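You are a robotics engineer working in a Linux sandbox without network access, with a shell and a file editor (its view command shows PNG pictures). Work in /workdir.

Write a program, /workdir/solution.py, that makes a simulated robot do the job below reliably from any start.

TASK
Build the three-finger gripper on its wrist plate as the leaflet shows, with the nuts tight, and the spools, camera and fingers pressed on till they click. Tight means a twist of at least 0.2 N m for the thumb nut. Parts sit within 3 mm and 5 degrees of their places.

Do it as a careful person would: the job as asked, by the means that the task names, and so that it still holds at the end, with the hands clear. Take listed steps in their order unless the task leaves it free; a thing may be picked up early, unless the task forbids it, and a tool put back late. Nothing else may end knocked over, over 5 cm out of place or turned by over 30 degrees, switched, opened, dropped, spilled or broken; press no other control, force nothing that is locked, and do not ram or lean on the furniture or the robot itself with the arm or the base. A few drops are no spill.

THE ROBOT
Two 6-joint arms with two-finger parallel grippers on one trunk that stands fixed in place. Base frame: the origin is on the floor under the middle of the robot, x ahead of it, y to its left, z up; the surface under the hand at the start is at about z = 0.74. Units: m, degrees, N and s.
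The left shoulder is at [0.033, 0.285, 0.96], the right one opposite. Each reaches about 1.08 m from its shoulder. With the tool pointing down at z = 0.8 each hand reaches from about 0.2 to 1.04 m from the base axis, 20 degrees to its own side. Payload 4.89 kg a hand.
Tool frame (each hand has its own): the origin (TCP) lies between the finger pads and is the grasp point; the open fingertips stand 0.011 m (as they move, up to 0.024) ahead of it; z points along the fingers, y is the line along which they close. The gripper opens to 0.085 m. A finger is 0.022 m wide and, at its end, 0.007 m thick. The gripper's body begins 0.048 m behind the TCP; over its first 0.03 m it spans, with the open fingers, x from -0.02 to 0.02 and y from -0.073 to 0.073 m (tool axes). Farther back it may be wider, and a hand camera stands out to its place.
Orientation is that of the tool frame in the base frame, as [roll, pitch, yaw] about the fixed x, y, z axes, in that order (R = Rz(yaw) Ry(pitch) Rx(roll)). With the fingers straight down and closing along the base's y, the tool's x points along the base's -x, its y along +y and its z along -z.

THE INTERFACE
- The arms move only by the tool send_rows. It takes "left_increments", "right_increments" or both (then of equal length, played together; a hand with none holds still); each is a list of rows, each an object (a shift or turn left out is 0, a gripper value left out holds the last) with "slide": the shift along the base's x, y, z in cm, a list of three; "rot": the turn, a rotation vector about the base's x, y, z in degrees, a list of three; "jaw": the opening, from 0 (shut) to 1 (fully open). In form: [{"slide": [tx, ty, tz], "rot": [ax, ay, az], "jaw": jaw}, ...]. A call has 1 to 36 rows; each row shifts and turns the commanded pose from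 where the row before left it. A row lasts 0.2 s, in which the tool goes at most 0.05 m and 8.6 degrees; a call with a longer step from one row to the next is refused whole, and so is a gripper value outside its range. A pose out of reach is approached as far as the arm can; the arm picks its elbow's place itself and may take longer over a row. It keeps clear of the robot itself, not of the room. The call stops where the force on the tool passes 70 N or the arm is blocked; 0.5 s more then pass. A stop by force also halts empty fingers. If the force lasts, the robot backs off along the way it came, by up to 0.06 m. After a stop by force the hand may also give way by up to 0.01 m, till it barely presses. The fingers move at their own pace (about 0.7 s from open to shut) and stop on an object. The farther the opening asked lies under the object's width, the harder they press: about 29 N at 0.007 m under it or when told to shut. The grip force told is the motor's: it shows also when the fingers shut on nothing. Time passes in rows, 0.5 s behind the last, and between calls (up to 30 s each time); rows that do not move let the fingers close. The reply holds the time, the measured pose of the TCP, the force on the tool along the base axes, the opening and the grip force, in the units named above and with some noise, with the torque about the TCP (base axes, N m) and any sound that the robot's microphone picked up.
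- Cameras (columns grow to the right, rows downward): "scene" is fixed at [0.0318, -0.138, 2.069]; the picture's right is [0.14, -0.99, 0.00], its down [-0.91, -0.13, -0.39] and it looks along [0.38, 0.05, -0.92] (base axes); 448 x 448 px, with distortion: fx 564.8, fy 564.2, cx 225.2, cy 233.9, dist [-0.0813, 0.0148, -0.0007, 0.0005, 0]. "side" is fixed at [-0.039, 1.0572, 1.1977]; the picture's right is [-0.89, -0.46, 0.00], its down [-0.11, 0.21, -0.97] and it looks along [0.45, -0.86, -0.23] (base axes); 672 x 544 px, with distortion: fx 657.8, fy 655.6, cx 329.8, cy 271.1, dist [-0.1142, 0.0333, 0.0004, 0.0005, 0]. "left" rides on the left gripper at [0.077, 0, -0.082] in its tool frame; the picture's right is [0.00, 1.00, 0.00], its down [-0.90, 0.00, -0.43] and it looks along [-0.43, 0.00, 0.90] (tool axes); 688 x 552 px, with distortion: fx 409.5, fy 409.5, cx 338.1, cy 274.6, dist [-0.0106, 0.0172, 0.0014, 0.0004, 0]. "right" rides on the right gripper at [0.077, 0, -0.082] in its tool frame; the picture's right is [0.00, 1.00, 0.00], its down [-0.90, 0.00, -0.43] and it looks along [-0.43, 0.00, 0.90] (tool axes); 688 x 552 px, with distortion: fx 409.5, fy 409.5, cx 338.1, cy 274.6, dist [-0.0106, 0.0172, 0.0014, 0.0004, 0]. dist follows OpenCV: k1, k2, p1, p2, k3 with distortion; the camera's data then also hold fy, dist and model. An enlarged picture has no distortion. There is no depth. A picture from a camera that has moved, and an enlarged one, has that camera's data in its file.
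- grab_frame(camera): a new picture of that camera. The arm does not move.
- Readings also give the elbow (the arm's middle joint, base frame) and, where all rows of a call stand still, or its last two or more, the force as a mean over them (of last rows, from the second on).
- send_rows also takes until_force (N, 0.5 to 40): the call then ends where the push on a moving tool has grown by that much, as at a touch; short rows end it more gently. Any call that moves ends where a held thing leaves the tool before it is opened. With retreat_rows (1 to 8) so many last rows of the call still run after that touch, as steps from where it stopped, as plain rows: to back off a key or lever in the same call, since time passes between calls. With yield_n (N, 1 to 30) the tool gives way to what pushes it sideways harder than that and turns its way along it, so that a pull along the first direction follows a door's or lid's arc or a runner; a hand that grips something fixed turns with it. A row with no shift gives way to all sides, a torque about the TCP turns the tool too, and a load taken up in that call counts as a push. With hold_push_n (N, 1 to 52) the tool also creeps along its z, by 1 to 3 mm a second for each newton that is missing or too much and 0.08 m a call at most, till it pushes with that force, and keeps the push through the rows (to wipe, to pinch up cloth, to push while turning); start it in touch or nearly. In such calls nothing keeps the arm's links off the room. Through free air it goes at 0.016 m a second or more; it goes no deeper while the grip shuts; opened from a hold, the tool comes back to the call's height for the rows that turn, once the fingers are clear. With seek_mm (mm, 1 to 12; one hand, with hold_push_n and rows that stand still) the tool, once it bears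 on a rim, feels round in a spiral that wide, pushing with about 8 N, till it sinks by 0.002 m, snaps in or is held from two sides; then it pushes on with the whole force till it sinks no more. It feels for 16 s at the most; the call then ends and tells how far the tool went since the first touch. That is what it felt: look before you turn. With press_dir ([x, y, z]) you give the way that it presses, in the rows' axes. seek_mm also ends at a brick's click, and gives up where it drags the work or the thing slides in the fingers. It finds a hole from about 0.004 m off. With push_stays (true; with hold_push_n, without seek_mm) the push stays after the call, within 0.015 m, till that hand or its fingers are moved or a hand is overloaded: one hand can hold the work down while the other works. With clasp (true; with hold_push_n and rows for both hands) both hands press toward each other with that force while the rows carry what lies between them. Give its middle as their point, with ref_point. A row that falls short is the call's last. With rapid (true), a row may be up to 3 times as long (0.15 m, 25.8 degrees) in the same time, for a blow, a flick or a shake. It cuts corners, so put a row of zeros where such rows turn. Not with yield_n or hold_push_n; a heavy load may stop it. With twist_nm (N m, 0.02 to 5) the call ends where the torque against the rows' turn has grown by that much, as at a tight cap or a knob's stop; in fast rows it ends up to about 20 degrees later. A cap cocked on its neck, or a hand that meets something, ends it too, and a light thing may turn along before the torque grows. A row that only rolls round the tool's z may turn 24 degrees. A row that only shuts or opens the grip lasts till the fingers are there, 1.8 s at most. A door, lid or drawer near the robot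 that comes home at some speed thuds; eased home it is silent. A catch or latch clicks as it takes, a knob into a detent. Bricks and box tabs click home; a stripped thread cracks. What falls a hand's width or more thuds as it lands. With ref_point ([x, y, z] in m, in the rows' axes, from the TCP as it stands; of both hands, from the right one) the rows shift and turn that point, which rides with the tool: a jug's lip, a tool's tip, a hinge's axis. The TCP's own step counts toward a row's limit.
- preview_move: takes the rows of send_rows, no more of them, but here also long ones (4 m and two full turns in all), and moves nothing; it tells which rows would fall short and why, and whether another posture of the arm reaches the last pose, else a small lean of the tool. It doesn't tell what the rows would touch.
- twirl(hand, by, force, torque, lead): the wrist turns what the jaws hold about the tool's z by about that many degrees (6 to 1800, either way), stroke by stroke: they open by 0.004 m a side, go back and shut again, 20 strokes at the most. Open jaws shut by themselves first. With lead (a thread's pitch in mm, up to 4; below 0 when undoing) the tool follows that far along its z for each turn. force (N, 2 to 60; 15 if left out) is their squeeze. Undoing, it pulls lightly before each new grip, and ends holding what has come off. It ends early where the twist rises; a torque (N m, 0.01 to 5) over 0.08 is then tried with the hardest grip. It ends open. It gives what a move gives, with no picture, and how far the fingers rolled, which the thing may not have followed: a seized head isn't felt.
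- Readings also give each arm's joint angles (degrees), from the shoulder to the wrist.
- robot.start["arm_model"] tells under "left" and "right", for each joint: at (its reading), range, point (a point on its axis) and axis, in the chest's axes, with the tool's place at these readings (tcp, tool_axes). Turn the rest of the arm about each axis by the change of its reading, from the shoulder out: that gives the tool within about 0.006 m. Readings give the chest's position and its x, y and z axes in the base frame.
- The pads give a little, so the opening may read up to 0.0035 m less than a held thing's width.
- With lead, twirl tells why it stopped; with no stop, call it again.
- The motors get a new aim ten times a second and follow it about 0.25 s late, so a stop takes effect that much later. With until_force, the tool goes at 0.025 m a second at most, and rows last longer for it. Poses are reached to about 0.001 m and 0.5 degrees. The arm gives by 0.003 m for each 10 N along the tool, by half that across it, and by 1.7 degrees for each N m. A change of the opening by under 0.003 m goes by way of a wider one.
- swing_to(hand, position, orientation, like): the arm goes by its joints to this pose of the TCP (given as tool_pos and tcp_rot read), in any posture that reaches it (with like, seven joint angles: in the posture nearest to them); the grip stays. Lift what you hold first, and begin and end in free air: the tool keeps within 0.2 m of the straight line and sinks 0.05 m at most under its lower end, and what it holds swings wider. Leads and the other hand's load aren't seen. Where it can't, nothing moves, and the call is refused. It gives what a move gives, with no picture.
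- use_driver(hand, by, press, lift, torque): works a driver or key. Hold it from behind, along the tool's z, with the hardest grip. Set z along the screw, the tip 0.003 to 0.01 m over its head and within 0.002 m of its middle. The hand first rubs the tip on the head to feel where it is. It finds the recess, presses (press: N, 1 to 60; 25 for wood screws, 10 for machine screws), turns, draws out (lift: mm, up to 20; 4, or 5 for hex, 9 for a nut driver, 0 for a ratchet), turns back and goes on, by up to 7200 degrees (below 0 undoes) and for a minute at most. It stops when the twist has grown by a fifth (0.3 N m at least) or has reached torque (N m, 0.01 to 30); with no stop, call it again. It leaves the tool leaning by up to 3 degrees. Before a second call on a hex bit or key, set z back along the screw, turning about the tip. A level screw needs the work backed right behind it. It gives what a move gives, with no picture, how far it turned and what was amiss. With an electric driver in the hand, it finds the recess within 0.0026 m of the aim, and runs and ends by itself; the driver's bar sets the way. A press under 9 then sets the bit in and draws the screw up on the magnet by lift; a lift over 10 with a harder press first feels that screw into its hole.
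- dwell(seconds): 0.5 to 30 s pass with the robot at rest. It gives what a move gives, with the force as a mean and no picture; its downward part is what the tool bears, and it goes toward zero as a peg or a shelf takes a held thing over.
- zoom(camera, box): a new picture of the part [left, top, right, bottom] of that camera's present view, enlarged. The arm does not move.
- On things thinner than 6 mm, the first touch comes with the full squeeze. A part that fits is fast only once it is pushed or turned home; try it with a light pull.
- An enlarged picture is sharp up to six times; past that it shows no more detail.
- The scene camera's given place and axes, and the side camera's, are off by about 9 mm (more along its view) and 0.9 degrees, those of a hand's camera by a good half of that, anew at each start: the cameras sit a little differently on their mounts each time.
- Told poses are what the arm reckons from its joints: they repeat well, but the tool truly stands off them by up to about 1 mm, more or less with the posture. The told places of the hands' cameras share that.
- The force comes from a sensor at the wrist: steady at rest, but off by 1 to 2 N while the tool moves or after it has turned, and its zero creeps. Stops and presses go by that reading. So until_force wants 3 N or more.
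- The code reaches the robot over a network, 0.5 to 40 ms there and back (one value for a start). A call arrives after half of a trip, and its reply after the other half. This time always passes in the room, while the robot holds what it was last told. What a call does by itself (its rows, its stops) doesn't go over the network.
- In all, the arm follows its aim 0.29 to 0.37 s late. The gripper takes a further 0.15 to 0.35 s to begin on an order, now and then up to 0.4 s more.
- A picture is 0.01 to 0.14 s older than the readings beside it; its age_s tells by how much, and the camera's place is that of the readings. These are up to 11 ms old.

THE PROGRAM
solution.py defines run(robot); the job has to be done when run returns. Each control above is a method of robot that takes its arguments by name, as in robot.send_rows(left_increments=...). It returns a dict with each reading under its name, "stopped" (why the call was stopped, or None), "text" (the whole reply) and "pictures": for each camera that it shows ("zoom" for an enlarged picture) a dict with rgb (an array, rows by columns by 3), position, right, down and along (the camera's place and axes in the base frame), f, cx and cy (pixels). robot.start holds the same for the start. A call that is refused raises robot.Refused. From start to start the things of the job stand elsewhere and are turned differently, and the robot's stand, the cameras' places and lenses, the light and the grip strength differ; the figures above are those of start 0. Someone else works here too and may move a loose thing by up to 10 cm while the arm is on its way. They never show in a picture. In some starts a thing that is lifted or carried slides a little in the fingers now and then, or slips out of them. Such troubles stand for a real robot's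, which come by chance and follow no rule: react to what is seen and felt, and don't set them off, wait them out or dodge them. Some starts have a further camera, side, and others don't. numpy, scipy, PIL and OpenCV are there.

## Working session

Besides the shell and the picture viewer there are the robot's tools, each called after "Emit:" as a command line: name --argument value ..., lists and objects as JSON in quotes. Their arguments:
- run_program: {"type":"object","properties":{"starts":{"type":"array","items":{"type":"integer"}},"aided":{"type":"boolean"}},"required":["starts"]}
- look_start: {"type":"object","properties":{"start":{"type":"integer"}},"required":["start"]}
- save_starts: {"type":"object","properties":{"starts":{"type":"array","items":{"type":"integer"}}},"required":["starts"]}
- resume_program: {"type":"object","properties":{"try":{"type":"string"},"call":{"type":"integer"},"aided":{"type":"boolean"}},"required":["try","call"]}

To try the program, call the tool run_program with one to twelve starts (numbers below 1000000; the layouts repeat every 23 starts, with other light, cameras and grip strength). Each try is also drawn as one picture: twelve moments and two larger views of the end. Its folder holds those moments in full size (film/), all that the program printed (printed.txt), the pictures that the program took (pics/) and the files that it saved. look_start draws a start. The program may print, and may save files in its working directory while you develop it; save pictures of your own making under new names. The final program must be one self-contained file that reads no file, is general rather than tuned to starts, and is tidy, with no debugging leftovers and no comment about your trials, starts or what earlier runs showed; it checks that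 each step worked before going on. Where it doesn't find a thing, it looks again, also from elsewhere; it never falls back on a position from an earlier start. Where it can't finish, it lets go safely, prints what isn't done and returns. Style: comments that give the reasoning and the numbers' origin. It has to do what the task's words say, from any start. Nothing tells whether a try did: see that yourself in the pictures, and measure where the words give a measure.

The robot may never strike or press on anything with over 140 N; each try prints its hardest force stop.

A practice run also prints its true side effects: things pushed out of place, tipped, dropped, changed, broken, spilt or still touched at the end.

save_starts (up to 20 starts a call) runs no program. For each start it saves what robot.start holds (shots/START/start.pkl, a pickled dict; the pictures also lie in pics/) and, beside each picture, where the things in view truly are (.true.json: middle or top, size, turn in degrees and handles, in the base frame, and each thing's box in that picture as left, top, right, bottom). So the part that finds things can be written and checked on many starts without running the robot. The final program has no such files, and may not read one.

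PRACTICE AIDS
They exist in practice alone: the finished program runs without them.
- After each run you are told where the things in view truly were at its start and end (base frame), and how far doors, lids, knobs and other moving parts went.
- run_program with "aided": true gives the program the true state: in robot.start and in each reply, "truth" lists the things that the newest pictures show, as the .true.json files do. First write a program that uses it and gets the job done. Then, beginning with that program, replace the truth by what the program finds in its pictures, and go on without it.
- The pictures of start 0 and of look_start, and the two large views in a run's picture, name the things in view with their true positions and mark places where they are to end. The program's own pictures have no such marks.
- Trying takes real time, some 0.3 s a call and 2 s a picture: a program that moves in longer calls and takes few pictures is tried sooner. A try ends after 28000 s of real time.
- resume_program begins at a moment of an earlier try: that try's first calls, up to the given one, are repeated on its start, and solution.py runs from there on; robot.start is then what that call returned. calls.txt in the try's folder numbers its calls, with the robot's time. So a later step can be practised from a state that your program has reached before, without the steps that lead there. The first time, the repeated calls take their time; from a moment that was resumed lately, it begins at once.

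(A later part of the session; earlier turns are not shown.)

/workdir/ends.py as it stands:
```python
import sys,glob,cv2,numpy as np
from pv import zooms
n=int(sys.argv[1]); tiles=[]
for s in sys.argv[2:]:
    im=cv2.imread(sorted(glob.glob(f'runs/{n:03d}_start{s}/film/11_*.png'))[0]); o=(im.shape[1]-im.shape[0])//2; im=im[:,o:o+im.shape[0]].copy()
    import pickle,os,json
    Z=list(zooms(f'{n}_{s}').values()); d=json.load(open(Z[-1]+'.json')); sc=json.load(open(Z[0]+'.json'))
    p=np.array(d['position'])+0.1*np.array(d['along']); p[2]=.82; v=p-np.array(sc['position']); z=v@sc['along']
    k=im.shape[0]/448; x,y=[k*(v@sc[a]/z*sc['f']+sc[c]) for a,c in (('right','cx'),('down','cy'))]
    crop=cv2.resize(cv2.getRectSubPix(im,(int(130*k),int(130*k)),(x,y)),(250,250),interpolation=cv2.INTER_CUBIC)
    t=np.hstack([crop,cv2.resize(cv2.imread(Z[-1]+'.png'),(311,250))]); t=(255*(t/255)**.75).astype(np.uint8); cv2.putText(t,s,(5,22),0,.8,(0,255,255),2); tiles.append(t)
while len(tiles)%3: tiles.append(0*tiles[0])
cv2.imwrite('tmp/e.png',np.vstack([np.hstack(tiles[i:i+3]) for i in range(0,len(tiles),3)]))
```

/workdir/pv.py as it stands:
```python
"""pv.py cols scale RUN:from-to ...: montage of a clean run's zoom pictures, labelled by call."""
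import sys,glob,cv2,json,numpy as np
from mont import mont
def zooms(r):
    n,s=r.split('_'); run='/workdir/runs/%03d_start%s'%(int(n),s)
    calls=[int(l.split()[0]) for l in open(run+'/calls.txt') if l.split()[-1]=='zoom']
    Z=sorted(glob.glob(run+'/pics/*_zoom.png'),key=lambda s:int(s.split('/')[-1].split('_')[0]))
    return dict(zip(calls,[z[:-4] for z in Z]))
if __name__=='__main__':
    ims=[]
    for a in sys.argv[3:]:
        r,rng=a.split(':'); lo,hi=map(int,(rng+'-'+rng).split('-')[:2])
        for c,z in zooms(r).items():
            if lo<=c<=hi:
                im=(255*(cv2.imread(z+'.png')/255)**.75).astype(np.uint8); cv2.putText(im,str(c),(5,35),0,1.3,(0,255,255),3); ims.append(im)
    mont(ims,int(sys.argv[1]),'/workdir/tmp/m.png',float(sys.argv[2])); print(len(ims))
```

Emit:
run_program --starts '[2300,4601,6902,11505,13806,16107,20709,23010,46012,69016,92017,115018]'

```text
start 2300: the program ran to its end; ended at 1144 s after 338 calls; force stops 0; side effects: none; picture: runs/027_start2300/film.png
truly, at the start (base frame, m): servo motor middle [0.441, -0.062, 0.762], turned -147.0 degrees; spacer pillar middle [0.62, 0.176, 0.761], turned -129.0 degrees; servo motor middle [0.606, 0.289, 0.762], turned 31.0 degrees; spacer pillar middle [0.486, 0.049, 0.761], turned 0.0 degrees; servo motor middle [0.626, 0.123, 0.762], turned 121.0 degrees; spacer pillar middle [0.745, 0.101, 0.761], turned 113.0 degrees; palm plate middle [0.672, -0.27, 0.753], turned 168.0 degrees; finger tip middle [0.532, -0.004, 0.752], turned -115.0 degrees; finger tip middle [0.473, 0.091, 0.752], turned -160.0 degrees; finger tip middle [0.793, 0.015, 0.752], turned 161.0 degrees; tendon spool middle [0.65, 0.22, 0.746], turned 162.0 degrees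; tendon spool middle [0.775, 0.218, 0.746], turned 18.0 degrees; tendon spool middle [0.716, -0.065, 0.746], turned -38.0 degrees; thumb nut middle [0.554, -0.235, 0.751], turned -89.0 degrees; thumb nut middle [0.683, -0.159, 0.751], turned 47.0 degrees; thumb nut middle [0.55, -0.135, 0.751], turned -48.0 degrees
truly, at the end (base frame, m): servo motor middle [0.607, -0.019, 0.78], turned -90.0 degrees; spacer pillar middle [0.58, -0.106, 0.789], turned 141.0 degrees; servo motor middle [0.607, -0.05, 0.78], turned -90.0 degrees; spacer pillar middle [0.579, 0.006, 0.789], turned -15.0 degrees; servo motor middle [0.607, -0.081, 0.78], turned -90.0 degrees; spacer pillar middle [0.66, -0.05, 0.789], turned 98.0 degrees; palm plate middle [0.619, -0.05, 0.823], turned -90.0 degrees; finger tip middle [0.636, -0.086, 0.906], turned -54.0 degrees; finger tip middle [0.576, -0.05, 0.906], turned -175.0 degrees; finger tip middle [0.635, -0.014, 0.906], turned 176.0 degrees; tendon spool middle [0.616, -0.019, 0.8], turned 177.0 degrees; tendon spool middle [0.616, -0.081, 0.8], turned -43.0 degrees; tendon spool middle [0.616, -0.05, 0.8], turned -8.0 degrees; thumb nut middle [0.66, -0.05, 0.827], turned -17.0 degrees; thumb nut middle [0.579, 0.006, 0.827], turned 89.0 degrees; thumb nut middle [0.579, -0.106, 0.827], turned -96.0 degrees
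spool: the fingers did not close on it
The gripper is built.

start 4601: the program ran to its end; ended at 1004 s after 295 calls; force stops 0; side effects: none; picture: runs/027_start4601/film.png
truly, at the start (base frame, m): servo motor middle [0.549, -0.071, 0.762], turned 105.0 degrees; spacer pillar middle [0.443, -0.273, 0.761], turned 63.0 degrees; servo motor middle [0.58, 0.056, 0.762], turned 34.0 degrees; spacer pillar middle [0.378, -0.22, 0.761], turned 173.0 degrees; servo motor middle [0.344, -0.041, 0.762], turned -80.0 degrees; spacer pillar middle [0.33, 0.07, 0.761], turned 38.0 degrees; palm plate middle [0.544, -0.406, 0.753], turned -116.0 degrees; finger tip middle [0.489, -0.047, 0.752], turned -179.0 degrees; finger tip middle [0.389, -0.179, 0.752], turned -106.0 degrees; finger tip middle [0.402, -0.109, 0.752], turned -150.0 degrees; tendon spool middle [0.604, -0.026, 0.746], turned 38.0 degrees; tendon spool middle [0.656, 0.149, 0.746], turned -5.0 degrees; tendon spool middle [0.484, 0.112, 0.746], turned 134.0 degrees; thumb nut middle [0.605, -0.525, 0.751], turned 96.0 degrees; thumb nut middle [0.288, -0.387, 0.751], turned 9.0 degrees; thumb nut middle [0.472, -0.649, 0.751], turned -159.0 degrees
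truly, at the end (base frame, m): servo motor middle [0.507, -0.169, 0.78], turned -90.0 degrees; spacer pillar middle [0.48, -0.144, 0.789], turned 18.0 degrees; servo motor middle [0.507, -0.231, 0.78], turned -90.0 degrees; spacer pillar middle [0.56, -0.2, 0.789], turned 173.0 degrees; servo motor middle [0.507, -0.2, 0.78], turned -90.0 degrees; spacer pillar middle [0.48, -0.256, 0.789], turned 38.0 degrees; palm plate middle [0.519, -0.199, 0.823], turned -90.0 degrees; finger tip middle [0.476, -0.2, 0.906], turned 151.0 degrees; finger tip middle [0.536, -0.164, 0.906], turned -90.0 degrees; finger tip middle [0.535, -0.236, 0.906], turned -135.0 degrees; tendon spool middle [0.516, -0.231, 0.8], turned 68.0 degrees; tendon spool middle [0.516, -0.169, 0.8], turned 25.0 degrees; tendon spool middle [0.516, -0.199, 0.8], turned 134.0 degrees; thumb nut middle [0.479, -0.144, 0.827], turned 127.0 degrees; thumb nut middle [0.479, -0.256, 0.827], turned 36.0 degrees; thumb nut middle [0.56, -0.2, 0.827], turned -57.0 degrees
The gripper is built.

start 6902: the program ran to its end; ended at 1406 s after 431 calls; force stops 0; side effects: none; picture: runs/027_start6902/film.png
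truly, at the start (base frame, m): servo motor middle [0.644, -0.034, 0.762], turned 173.0 degrees; spacer pillar middle [0.388, -0.04, 0.761], turned 105.0 degrees; servo motor middle [0.699, 0.106, 0.762], turned -78.0 degrees; spacer pillar middle [0.456, 0.047, 0.761], turned 37.0 degrees; servo motor middle [0.436, -0.128, 0.762], turned 158.0 degrees; spacer pillar middle [0.549, 0.121, 0.761], turned -25.0 degrees; palm plate middle [0.536, -0.375, 0.753], turned 114.0 degrees; finger tip middle [0.657, 0.174, 0.752], turned 8.0 degrees; finger tip middle [0.593, 0.132, 0.752], turned -177.0 degrees; finger tip middle [0.418, 0.085, 0.752], turned -3.0 degrees; tendon spool middle [0.596, -0.165, 0.746], turned 108.0 degrees; tendon spool middle [0.359, 0.1, 0.746], turned 115.0 degrees; tendon spool middle [0.353, -0.106, 0.746], turned -124.0 degrees; thumb nut middle [0.336, -0.397, 0.751], turned -88.0 degrees; thumb nut middle [0.44, -0.25, 0.751], turned 85.0 degrees; thumb nut middle [0.592, -0.514, 0.751], turned -91.0 degrees
truly, at the end (base frame, m): servo motor middle [0.507, -0.169, 0.78], turned -90.0 degrees; spacer pillar middle [0.56, -0.199, 0.789], turned 91.0 degrees; servo motor middle [0.507, -0.199, 0.78], turned -90.0 degrees; spacer pillar middle [0.479, -0.256, 0.789], turned 38.0 degrees; servo motor middle [0.507, -0.231, 0.78], turned -90.0 degrees; spacer pillar middle [0.479, -0.143, 0.789], turned -114.0 degrees; palm plate middle [0.519, -0.2, 0.823], turned -90.0 degrees; finger tip middle [0.536, -0.236, 0.906], turned 8.0 degrees; finger tip middle [0.535, -0.164, 0.906], turned 168.0 degrees; finger tip middle [0.476, -0.2, 0.906], turned -34.0 degrees; tendon spool middle [0.516, -0.231, 0.8], turned 167.0 degrees; tendon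 spool middle [0.516, -0.169, 0.8], turned 130.0 degrees; tendon spool middle [0.516, -0.199, 0.8], turned -109.0 degrees; thumb nut middle [0.479, -0.144, 0.827], turned -91.0 degrees; thumb nut middle [0.479, -0.256, 0.827], turned 100.0 degrees; thumb nut middle [0.56, -0.2, 0.827], turned 87.0 degrees
servo: it slipped out of the fingers
thumb nut: it slipped out of the fingers
thumb nut: it slipped out of the fingers
thumb nut: it slipped out of the fingers
finger tip: it is not where it was seen
The gripper is built.

start 11505: the program ran to its end; ended at 1021 s after 297 calls; force stops 0; side effects: none; picture: runs/027_start11505/film.png
truly, at the start (base frame, m): servo motor middle [0.46, -0.168, 0.762], turned 44.0 degrees; spacer pillar middle [0.698, -0.192, 0.761], turned 60.0 degrees; servo motor middle [0.524, 0.073, 0.762], turned -177.0 degrees; spacer pillar middle [0.649, 0.001, 0.761], turned 94.0 degrees; servo motor middle [0.433, -0.074, 0.762], turned 90.0 degrees; spacer pillar middle [0.512, -0.175, 0.761], turned 73.0 degrees; palm plate middle [0.57, -0.465, 0.753], turned 110.0 degrees; finger tip middle [0.486, 0.016, 0.752], turned -60.0 degrees; finger tip middle [0.579, 0.089, 0.752], turned 83.0 degrees; finger tip middle [0.578, -0.089, 0.752], turned -8.0 degrees; tendon spool middle [0.703, -0.123, 0.746], turned -143.0 degrees; tendon spool middle [0.614, -0.184, 0.746], turned 76.0 degrees; tendon spool middle [0.623, 0.081, 0.746], turned -142.0 degrees; thumb nut middle [0.442, -0.56, 0.751], turned -104.0 degrees; thumb nut middle [0.706, -0.413, 0.751], turned 29.0 degrees; thumb nut middle [0.714, -0.654, 0.751], turned -146.0 degrees
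truly, at the end (base frame, m): servo motor middle [0.557, -0.25, 0.78], turned -90.0 degrees; spacer pillar middle [0.529, -0.194, 0.789], turned -1.0 degrees; servo motor middle [0.557, -0.219, 0.78], turned -90.0 degrees; spacer pillar middle [0.61, -0.25, 0.789], turned 64.0 degrees; servo motor middle [0.557, -0.281, 0.78], turned -90.0 degrees; spacer pillar middle [0.529, -0.307, 0.789], turned -151.0 degrees; palm plate middle [0.569, -0.25, 0.823], turned -90.0 degrees; finger tip middle [0.526, -0.25, 0.906], turned -90.0 degrees; finger tip middle [0.585, -0.214, 0.906], turned 68.0 degrees; finger tip middle [0.585, -0.286, 0.906], turned -23.0 degrees; tendon spool middle [0.566, -0.25, 0.8], turned -113.0 degrees; tendon spool middle [0.566, -0.281, 0.8], turned 91.0 degrees; tendon spool middle [0.566, -0.219, 0.8], turned -112.0 degrees; thumb nut middle [0.529, -0.306, 0.827], turned -69.0 degrees; thumb nut middle [0.529, -0.194, 0.827], turned 44.0 degrees; thumb nut middle [0.61, -0.25, 0.827], turned -133.0 degrees
The gripper is built.

start 13806: the program ran to its end; ended at 1028 s after 287 calls; force stops 0; side effects: none; picture: runs/027_start13806/film.png
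truly, at the start (base frame, m): servo motor middle [0.52, 0.132, 0.762], turned 179.0 degrees; spacer pillar middle [0.647, 0.225, 0.761], turned -4.0 degrees; servo motor middle [0.533, -0.007, 0.762], turned 127.0 degrees; spacer pillar middle [0.388, 0.233, 0.761], turned 51.0 degrees; servo motor middle [0.603, 0.103, 0.762], turned 65.0 degrees; spacer pillar middle [0.733, 0.142, 0.761], turned -25.0 degrees; palm plate middle [0.708, -0.299, 0.753], turned 44.0 degrees; finger tip middle [0.561, 0.044, 0.752], turned 82.0 degrees; finger tip middle [0.68, 0.122, 0.752], turned 99.0 degrees; finger tip middle [0.671, 0.01, 0.752], turned 88.0 degrees; tendon spool middle [0.776, -0.077, 0.746], turned -15.0 degrees; tendon spool middle [0.687, -0.144, 0.746], turned -77.0 degrees; tendon spool middle [0.712, -0.035, 0.746], turned 103.0 degrees; thumb nut middle [0.557, -0.322, 0.751], turned -141.0 degrees; thumb nut middle [0.588, -0.466, 0.751], turned -92.0 degrees; thumb nut middle [0.769, -0.172, 0.751], turned 97.0 degrees
truly, at the end (base frame, m): servo motor middle [0.607, -0.069, 0.78], turned -90.0 degrees; spacer pillar middle [0.579, -0.043, 0.789], turned -94.0 degrees; servo motor middle [0.607, -0.131, 0.78], turned -90.0 degrees; spacer pillar middle [0.579, -0.156, 0.789], turned -39.0 degrees; servo motor middle [0.607, -0.1, 0.78], turned -90.0 degrees; spacer pillar middle [0.66, -0.099, 0.789], turned -39.0 degrees; palm plate middle [0.619, -0.1, 0.823], turned -90.0 degrees; finger tip middle [0.636, -0.064, 0.906], turned 39.0 degrees; finger tip middle [0.576, -0.1, 0.906], turned 84.0 degrees; finger tip middle [0.636, -0.136, 0.906], turned -152.0 degrees; tendon spool middle [0.616, -0.1, 0.8], turned 14.0 degrees; tendon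 spool middle [0.616, -0.131, 0.8], turned -2.0 degrees; tendon spool middle [0.616, -0.069, 0.8], turned 148.0 degrees; thumb nut middle [0.66, -0.1, 0.827], turned -64.0 degrees; thumb nut middle [0.579, -0.044, 0.827], turned -57.0 degrees; thumb nut middle [0.579, -0.156, 0.827], turned 77.0 degrees
The gripper is built.

start 16107: the program ran to its end; ended at 1217 s after 307 calls; force stops 0; side effects: none; picture: runs/027_start16107/film.png
truly, at the start (base frame, m): servo motor middle [0.57, -0.062, 0.762], turned -75.0 degrees; spacer pillar middle [0.781, 0.142, 0.761], turned 59.0 degrees; servo motor middle [0.519, -0.121, 0.762], turned -28.0 degrees; spacer pillar middle [0.75, -0.145, 0.761], turned 157.0 degrees; servo motor middle [0.513, 0.046, 0.762], turned -54.0 degrees; spacer pillar middle [0.635, 0.186, 0.761], turned -20.0 degrees; palm plate middle [0.643, -0.355, 0.753], turned -138.0 degrees; finger tip middle [0.747, -0.035, 0.752], turned -112.0 degrees; finger tip middle [0.785, 0.054, 0.752], turned 5.0 degrees; finger tip middle [0.426, 0.09, 0.752], turned 115.0 degrees; tendon spool middle [0.629, 0.091, 0.746], turned 134.0 degrees; tendon spool middle [0.565, -0.016, 0.746], turned -124.0 degrees; tendon spool middle [0.507, -0.178, 0.746], turned 93.0 degrees; thumb nut middle [0.436, -0.409, 0.751], turned -30.0 degrees; thumb nut middle [0.413, -0.183, 0.751], turned 75.0 degrees; thumb nut middle [0.431, -0.496, 0.751], turned -49.0 degrees
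truly, at the end (base frame, m): servo motor middle [0.607, -0.18, 0.78], turned -90.0 degrees; spacer pillar middle [0.579, -0.206, 0.789], turned -31.0 degrees; servo motor middle [0.607, -0.149, 0.78], turned -90.0 degrees; spacer pillar middle [0.66, -0.15, 0.789], turned 157.0 degrees; servo motor middle [0.607, -0.119, 0.78], turned -90.0 degrees; spacer pillar middle [0.579, -0.094, 0.789], turned -110.0 degrees; palm plate middle [0.619, -0.15, 0.823], turned -90.0 degrees; finger tip middle [0.635, -0.114, 0.906], turned -111.0 degrees; finger tip middle [0.635, -0.186, 0.906], turned -10.0 degrees; finger tip middle [0.577, -0.149, 0.906], turned 85.0 degrees; tendon spool middle [0.616, -0.149, 0.8], turned 148.0 degrees; tendon spool middle [0.616, -0.18, 0.8], turned -109.0 degrees; tendon spool middle [0.616, -0.119, 0.8], turned 154.0 degrees; thumb nut middle [0.579, -0.206, 0.827], turned -29.0 degrees; thumb nut middle [0.579, -0.094, 0.827], turned 66.0 degrees; thumb nut middle [0.66, -0.15, 0.827], turned 47.0 degrees
servo: it slipped out of the fingers
The gripper is built.

start 20709: the program ran to its end; ended at 1015 s after 297 calls; force stops 0; side effects: none; picture: runs/027_start20709/film.png
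truly, at the start (base frame, m): servo motor middle [0.379, -0.228, 0.762], turned 135.0 degrees; spacer pillar middle [0.389, -0.108, 0.761], turned -160.0 degrees; servo motor middle [0.513, 0.073, 0.762], turned 162.0 degrees; spacer pillar middle [0.637, 0.1, 0.761], turned 27.0 degrees; servo motor middle [0.546, 0.145, 0.762], turned -19.0 degrees; spacer pillar middle [0.344, 0.001, 0.761], turned 79.0 degrees; palm plate middle [0.665, -0.144, 0.753], turned 85.0 degrees; finger tip middle [0.402, -0.032, 0.752], turned 114.0 degrees; finger tip middle [0.721, -0.008, 0.752], turned 12.0 degrees; finger tip middle [0.843, 0.129, 0.752], turned -118.0 degrees; tendon spool middle [0.44, 0.193, 0.746], turned -135.0 degrees; tendon spool middle [0.623, 0.15, 0.746], turned -146.0 degrees; tendon spool middle [0.489, 0.24, 0.746], turned 179.0 degrees; thumb nut middle [0.502, -0.223, 0.751], turned -102.0 degrees; thumb nut middle [0.715, -0.337, 0.751], turned -120.0 degrees; thumb nut middle [0.505, -0.471, 0.751], turned -40.0 degrees
truly, at the end (base frame, m): servo motor middle [0.557, -0.131, 0.78], turned -90.0 degrees; spacer pillar middle [0.529, -0.044, 0.789], turned 124.0 degrees; servo motor middle [0.557, -0.069, 0.78], turned -90.0 degrees; spacer pillar middle [0.61, -0.1, 0.789], turned 11.0 degrees; servo motor middle [0.557, -0.1, 0.78], turned -90.0 degrees; spacer pillar middle [0.529, -0.156, 0.789], turned 79.0 degrees; palm plate middle [0.568, -0.1, 0.823], turned -90.0 degrees; finger tip middle [0.525, -0.1, 0.906], turned 99.0 degrees; finger tip middle [0.585, -0.064, 0.906], turned 12.0 degrees; finger tip middle [0.584, -0.136, 0.906], turned -133.0 degrees; tendon spool middle [0.566, -0.069, 0.8], turned -120.0 degrees;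 tendon spool middle [0.566, -0.131, 0.8], turned -130.0 degrees; tendon spool middle [0.566, -0.1, 0.8], turned 179.0 degrees; thumb nut middle [0.529, -0.156, 0.827], turned -129.0 degrees; thumb nut middle [0.61, -0.1, 0.827], turned -50.0 degrees; thumb nut middle [0.529, -0.044, 0.827], turned 4.0 degrees
The gripper is built.

start 23010: the program ran to its end; ended at 54 s after 28 calls; force stops 0; side effects: none; picture: runs/027_start23010/film.png
truly, at the start (base frame, m): servo motor middle [0.768, 0.025, 0.762], turned 69.0 degrees; spacer pillar middle [0.491, -0.235, 0.761], turned 164.0 degrees; servo motor middle [0.498, 0.021, 0.762], turned 135.0 degrees; spacer pillar middle [0.662, -0.191, 0.761], turned 164.0 degrees; servo motor middle [0.395, 0.095, 0.762], turned 159.0 degrees; spacer pillar middle [0.45, -0.013, 0.761], turned 156.0 degrees; palm plate middle [0.716, -0.462, 0.753], turned -19.0 degrees; finger tip middle [0.543, -0.264, 0.752], turned -117.0 degrees; finger tip middle [0.748, -0.167, 0.752], turned 47.0 degrees; finger tip middle [0.721, -0.021, 0.752], turned 148.0 degrees; tendon spool middle [0.486, -0.16, 0.746], turned 34.0 degrees; tendon spool middle [0.532, -0.065, 0.746], turned -133.0 degrees; tendon spool middle [0.721, -0.33, 0.746], turned 169.0 degrees; thumb nut middle [0.441, -0.592, 0.751], turned -148.0 degrees; thumb nut middle [0.564, -0.531, 0.751], turned 162.0 degrees; thumb nut middle [0.692, -0.646, 0.751], turned 85.0 degrees
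truly, at the end (base frame, m): servo motor middle [0.768, 0.025, 0.762], turned 69.0 degrees; spacer pillar middle [0.491, -0.235, 0.761], turned 164.0 degrees; servo motor middle [0.498, 0.021, 0.762], turned 135.0 degrees; spacer pillar middle [0.662, -0.191, 0.761], turned 164.0 degrees; servo motor middle [0.395, 0.095, 0.762], turned 159.0 degrees; spacer pillar middle [0.45, -0.013, 0.761], turned 156.0 degrees; palm plate middle [0.716, -0.462, 0.753], turned -19.0 degrees; finger tip middle [0.543, -0.264, 0.752], turned -117.0 degrees; finger tip middle [0.748, -0.167, 0.752], turned 47.0 degrees; finger tip middle [0.721, -0.021, 0.752], turned 148.0 degrees; tendon spool middle [0.486, -0.16, 0.746], turned 34.0 degrees; tendon spool middle [0.532, -0.065, 0.746], turned -133.0 degrees; tendon spool middle [0.721, -0.33, 0.746], turned 169.0 degrees; thumb nut middle [0.441, -0.592, 0.751], turned -148.0 degrees; thumb nut middle [0.564, -0.531, 0.751], turned 162.0 degrees; thumb nut middle [0.692, -0.646, 0.751], turned 85.0 degrees
Stopped: the wrist plate does not show clearly
Not fitted: servo, servo, servo, spool, spool, spool, pillar, pillar, pillar, palm plate, thumb nut, thumb nut, thumb nut, camera, thumb, finger, finger, finger tip, finger tip, finger tip

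start 46012: the program ran to its end; ended at 1341 s after 370 calls; force stops 0; side effects: none; picture: runs/027_start46012/film.png
truly, at the start (base frame, m): servo motor middle [0.517, -0.267, 0.762], turned -37.0 degrees; spacer pillar middle [0.653, 0.188, 0.761], turned 154.0 degrees; servo motor middle [0.804, 0.123, 0.762], turned -68.0 degrees; spacer pillar middle [0.649, -0.221, 0.761], turned 96.0 degrees; servo motor middle [0.556, 0.072, 0.762], turned -173.0 degrees; spacer pillar middle [0.794, 0.031, 0.761], turned -85.0 degrees; palm plate middle [0.789, -0.184, 0.753], turned 57.0 degrees; finger tip middle [0.946, 0.123, 0.752], turned 102.0 degrees; finger tip middle [0.693, 0.22, 0.752], turned -79.0 degrees; finger tip middle [0.862, -0.026, 0.752], turned -151.0 degrees; tendon spool middle [0.65, 0.066, 0.746], turned 68.0 degrees; tendon spool middle [0.998, 0.231, 0.746], turned -4.0 degrees; tendon spool middle [0.811, -0.03, 0.746], turned 39.0 degrees; thumb nut middle [0.665, -0.271, 0.751], turned 114.0 degrees; thumb nut middle [0.505, -0.152, 0.751], turned 30.0 degrees; thumb nut middle [0.647, -0.168, 0.751], turned 5.0 degrees
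truly, at the end (base frame, m): servo motor middle [0.707, -0.081, 0.78], turned -91.0 degrees; spacer pillar middle [0.76, -0.05, 0.789], turned 140.0 degrees; servo motor middle [0.707, -0.019, 0.78], turned -90.0 degrees; spacer pillar middle [0.679, -0.106, 0.789], turned 6.0 degrees; servo motor middle [0.707, -0.05, 0.78], turned -90.0 degrees; spacer pillar middle [0.679, 0.006, 0.789], turned -129.0 degrees; palm plate middle [0.718, -0.051, 0.823], turned -90.0 degrees; finger tip middle [0.735, -0.087, 0.906], turned 132.0 degrees; finger tip middle [0.676, -0.05, 0.906], turned -94.0 degrees; finger tip middle [0.735, -0.014, 0.906], turned 179.0 degrees; tendon spool middle [0.716, -0.019, 0.8], turned 68.0 degrees; tendon spool middle [0.716, -0.081, 0.8], turned -34.0 degrees; tendon spool middle [0.716, -0.05, 0.8], turned 69.0 degrees; thumb nut middle [0.679, 0.006, 0.827], turned 129.0 degrees; thumb nut middle [0.76, -0.05, 0.827], turned -131.0 degrees; thumb nut middle [0.679, -0.106, 0.827], turned -7.0 degrees
thumb nut: it slipped out of the fingers
The gripper is built.

start 69016: the program ran to its end; ended at 1175 s after 329 calls; force stops 0; side effects: none; picture: runs/027_start69016/film.png
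truly, at the start (base frame, m): servo motor middle [0.772, 0.115, 0.762], turned -98.0 degrees; spacer pillar middle [0.645, 0.024, 0.761], turned 148.0 degrees; servo motor middle [0.454, 0.106, 0.762], turned -58.0 degrees; spacer pillar middle [0.52, -0.28, 0.761], turned 157.0 degrees; servo motor middle [0.46, 0.031, 0.762], turned -90.0 degrees; spacer pillar middle [0.456, -0.192, 0.761], turned -83.0 degrees; palm plate middle [0.653, -0.388, 0.753], turned 22.0 degrees; finger tip middle [0.649, 0.164, 0.752], turned -91.0 degrees; finger tip middle [0.465, -0.07, 0.752], turned 42.0 degrees; finger tip middle [0.655, 0.091, 0.752], turned -79.0 degrees; tendon spool middle [0.348, -0.236, 0.746], turned -47.0 degrees; tendon spool middle [0.531, -0.069, 0.746], turned -173.0 degrees; tendon spool middle [0.57, 0.043, 0.746], turned -130.0 degrees; thumb nut middle [0.479, -0.574, 0.751], turned -141.0 degrees; thumb nut middle [0.509, -0.436, 0.751], turned -174.0 degrees; thumb nut middle [0.657, -0.505, 0.751], turned 26.0 degrees
truly, at the end (base frame, m): servo motor middle [0.557, -0.231, 0.78], turned -90.0 degrees; spacer pillar middle [0.529, -0.143, 0.789], turned 73.0 degrees; servo motor middle [0.557, -0.2, 0.78], turned -90.0 degrees; spacer pillar middle [0.529, -0.255, 0.789], turned 96.0 degrees; servo motor middle [0.557, -0.169, 0.78], turned -90.0 degrees; spacer pillar middle [0.61, -0.2, 0.789], turned -83.0 degrees; palm plate middle [0.568, -0.2, 0.823], turned -90.0 degrees; finger tip middle [0.585, -0.236, 0.906], turned -135.0 degrees; finger tip middle [0.585, -0.164, 0.906], turned 59.0 degrees; finger tip middle [0.526, -0.2, 0.906], turned -93.0 degrees; tendon spool middle [0.566, -0.169, 0.8], turned -2.0 degrees; tendon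 spool middle [0.566, -0.231, 0.8], turned -134.0 degrees; tendon spool middle [0.566, -0.2, 0.8], turned -115.0 degrees; thumb nut middle [0.529, -0.256, 0.827], turned -128.0 degrees; thumb nut middle [0.61, -0.2, 0.827], turned -101.0 degrees; thumb nut middle [0.529, -0.144, 0.827], turned 40.0 degrees
spool: the fingers did not close on it
spool: the jaws cannot get at it
The gripper is built.

start 92017: the program ran to its end; ended at 1083 s after 325 calls; force stops 0; side effects: none; picture: runs/027_start92017/film.png
truly, at the start (base frame, m): servo motor middle [0.293, -0.202, 0.762], turned -26.0 degrees; spacer pillar middle [0.659, -0.271, 0.761], turned 124.0 degrees; servo motor middle [0.412, 0.017, 0.762], turned 98.0 degrees; spacer pillar middle [0.368, -0.083, 0.761], turned 115.0 degrees; servo motor middle [0.468, 0.079, 0.762], turned 85.0 degrees; spacer pillar middle [0.682, 0.074, 0.761], turned 86.0 degrees; palm plate middle [0.546, -0.385, 0.753], turned -109.0 degrees; finger tip middle [0.418, -0.194, 0.752], turned 75.0 degrees; finger tip middle [0.586, 0.127, 0.752], turned 84.0 degrees; finger tip middle [0.509, 0.268, 0.752], turned -24.0 degrees; tendon spool middle [0.308, 0.111, 0.746], turned 95.0 degrees; tendon spool middle [0.59, -0.047, 0.746], turned -70.0 degrees; tendon spool middle [0.659, 0.232, 0.746], turned 130.0 degrees; thumb nut middle [0.586, -0.572, 0.751], turned 4.0 degrees; thumb nut middle [0.309, -0.447, 0.751], turned 98.0 degrees; thumb nut middle [0.598, -0.237, 0.751], turned 43.0 degrees
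truly, at the end (base frame, m): servo motor middle [0.507, -0.15, 0.78], turned -91.0 degrees; spacer pillar middle [0.479, -0.206, 0.789], turned 169.0 degrees; servo motor middle [0.507, -0.181, 0.78], turned -90.0 degrees; spacer pillar middle [0.56, -0.15, 0.789], turned 114.0 degrees; servo motor middle [0.507, -0.119, 0.78], turned -90.0 degrees; spacer pillar middle [0.479, -0.094, 0.789], turned 56.0 degrees; palm plate middle [0.519, -0.15, 0.823], turned -90.0 degrees; finger tip middle [0.535, -0.186, 0.906], turned 89.0 degrees; finger tip middle [0.535, -0.114, 0.906], turned 69.0 degrees; finger tip middle [0.476, -0.151, 0.906], turned -53.0 degrees; tendon spool middle [0.516, -0.181, 0.8], turned 54.0 degrees; tendon spool middle [0.516, -0.119, 0.8], turned -40.0 degrees; tendon spool middle [0.516, -0.15, 0.8], turned 130.0 degrees; thumb nut middle [0.56, -0.15, 0.827], turned 98.0 degrees; thumb nut middle [0.479, -0.206, 0.827], turned 85.0 degrees; thumb nut middle [0.479, -0.094, 0.827], turned 78.0 degrees
spool: it is not where it was seen
spool: it is not where it was seen
The gripper is built.

start 115018: the program ran to its end; ended at 1435 s after 453 calls; force stops 0; side effects: none; picture: runs/027_start115018/film.png
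truly, at the start (base frame, m): servo motor middle [0.454, -0.193, 0.762], turned -9.0 degrees; spacer pillar middle [0.391, 0.117, 0.761], turned 139.0 degrees; servo motor middle [0.321, 0.21, 0.762], turned -92.0 degrees; spacer pillar middle [0.406, 0.324, 0.761], turned -176.0 degrees; servo motor middle [0.617, 0.005, 0.762], turned -150.0 degrees; spacer pillar middle [0.658, -0.077, 0.761], turned 126.0 degrees; palm plate middle [0.557, -0.209, 0.753], turned 79.0 degrees; finger tip middle [0.414, 0.231, 0.752], turned 138.0 degrees; finger tip middle [0.636, 0.074, 0.752], turned 125.0 degrees; finger tip middle [0.44, 0.012, 0.752], turned -23.0 degrees; tendon spool middle [0.599, 0.169, 0.746], turned 145.0 degrees; tendon spool middle [0.645, 0.3, 0.746], turned 81.0 degrees; tendon spool middle [0.426, -0.069, 0.746], turned -81.0 degrees; thumb nut middle [0.373, -0.104, 0.751], turned 73.0 degrees; thumb nut middle [0.65, -0.333, 0.751], turned -146.0 degrees; thumb nut middle [0.478, -0.427, 0.751], turned 83.0 degrees
truly, at the end (base frame, m): servo motor middle [0.507, -0.019, 0.78], turned -90.0 degrees; spacer pillar middle [0.479, 0.006, 0.789], turned -168.0 degrees; servo motor middle [0.507, -0.05, 0.78], turned -90.0 degrees; spacer pillar middle [0.479, -0.106, 0.789], turned 49.0 degrees; servo motor middle [0.507, -0.081, 0.78], turned -90.0 degrees; spacer pillar middle [0.56, -0.05, 0.789], turned 126.0 degrees; palm plate middle [0.518, -0.051, 0.823], turned -90.0 degrees; finger tip middle [0.476, -0.051, 0.906], turned 123.0 degrees; finger tip middle [0.535, -0.014, 0.906], turned 110.0 degrees; finger tip middle [0.535, -0.087, 0.906], turned 37.0 degrees; tendon spool middle [0.516, -0.05, 0.8], turned 115.0 degrees;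 tendon spool middle [0.516, -0.081, 0.8], turned 96.0 degrees; tendon spool middle [0.516, -0.019, 0.8], turned -96.0 degrees; thumb nut middle [0.479, -0.106, 0.827], turned 58.0 degrees; thumb nut middle [0.56, -0.05, 0.827], turned -66.0 degrees; thumb nut middle [0.479, 0.006, 0.827], turned 105.0 degrees
pillar: it slipped out of the fingers
thumb nut: it slipped out of the fingers
thumb nut: it is not where it was seen
thumb nut: it is not where it was seen
The gripper is built.
```

```bash
cd /workdir && cp solution.py tmp/clean_v3.py && rm -rf tmp/src_v3 && cp -r src tmp/src_v3 && python ends.py 27 2300 4601 6902 11505 13806 16107 20709 46012 69016 92017 115018 && ls -la tmp/e.png && wc -l solution.py src/*
```

```text
-rw-r--r-- 1 agent agent 1834808 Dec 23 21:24 tmp/e.png
  1958 solution.py
    36 src/a_head.py
   210 src/b_geom.py
   212 src/c_parts.py
   162 src/d_match.py
   179 src/e_find.py
   176 src/f_arm.py
   274 src/g_bench.py
   736 src/h_job.py
  3943 total
```

Emit:
save_starts --starts '[23010]'

```text
shots/23010: start.pkl, pics/000_scene.true.json, pics/000_right.true.json, pics/000_left.true.json, pics/000_side.true.json
```

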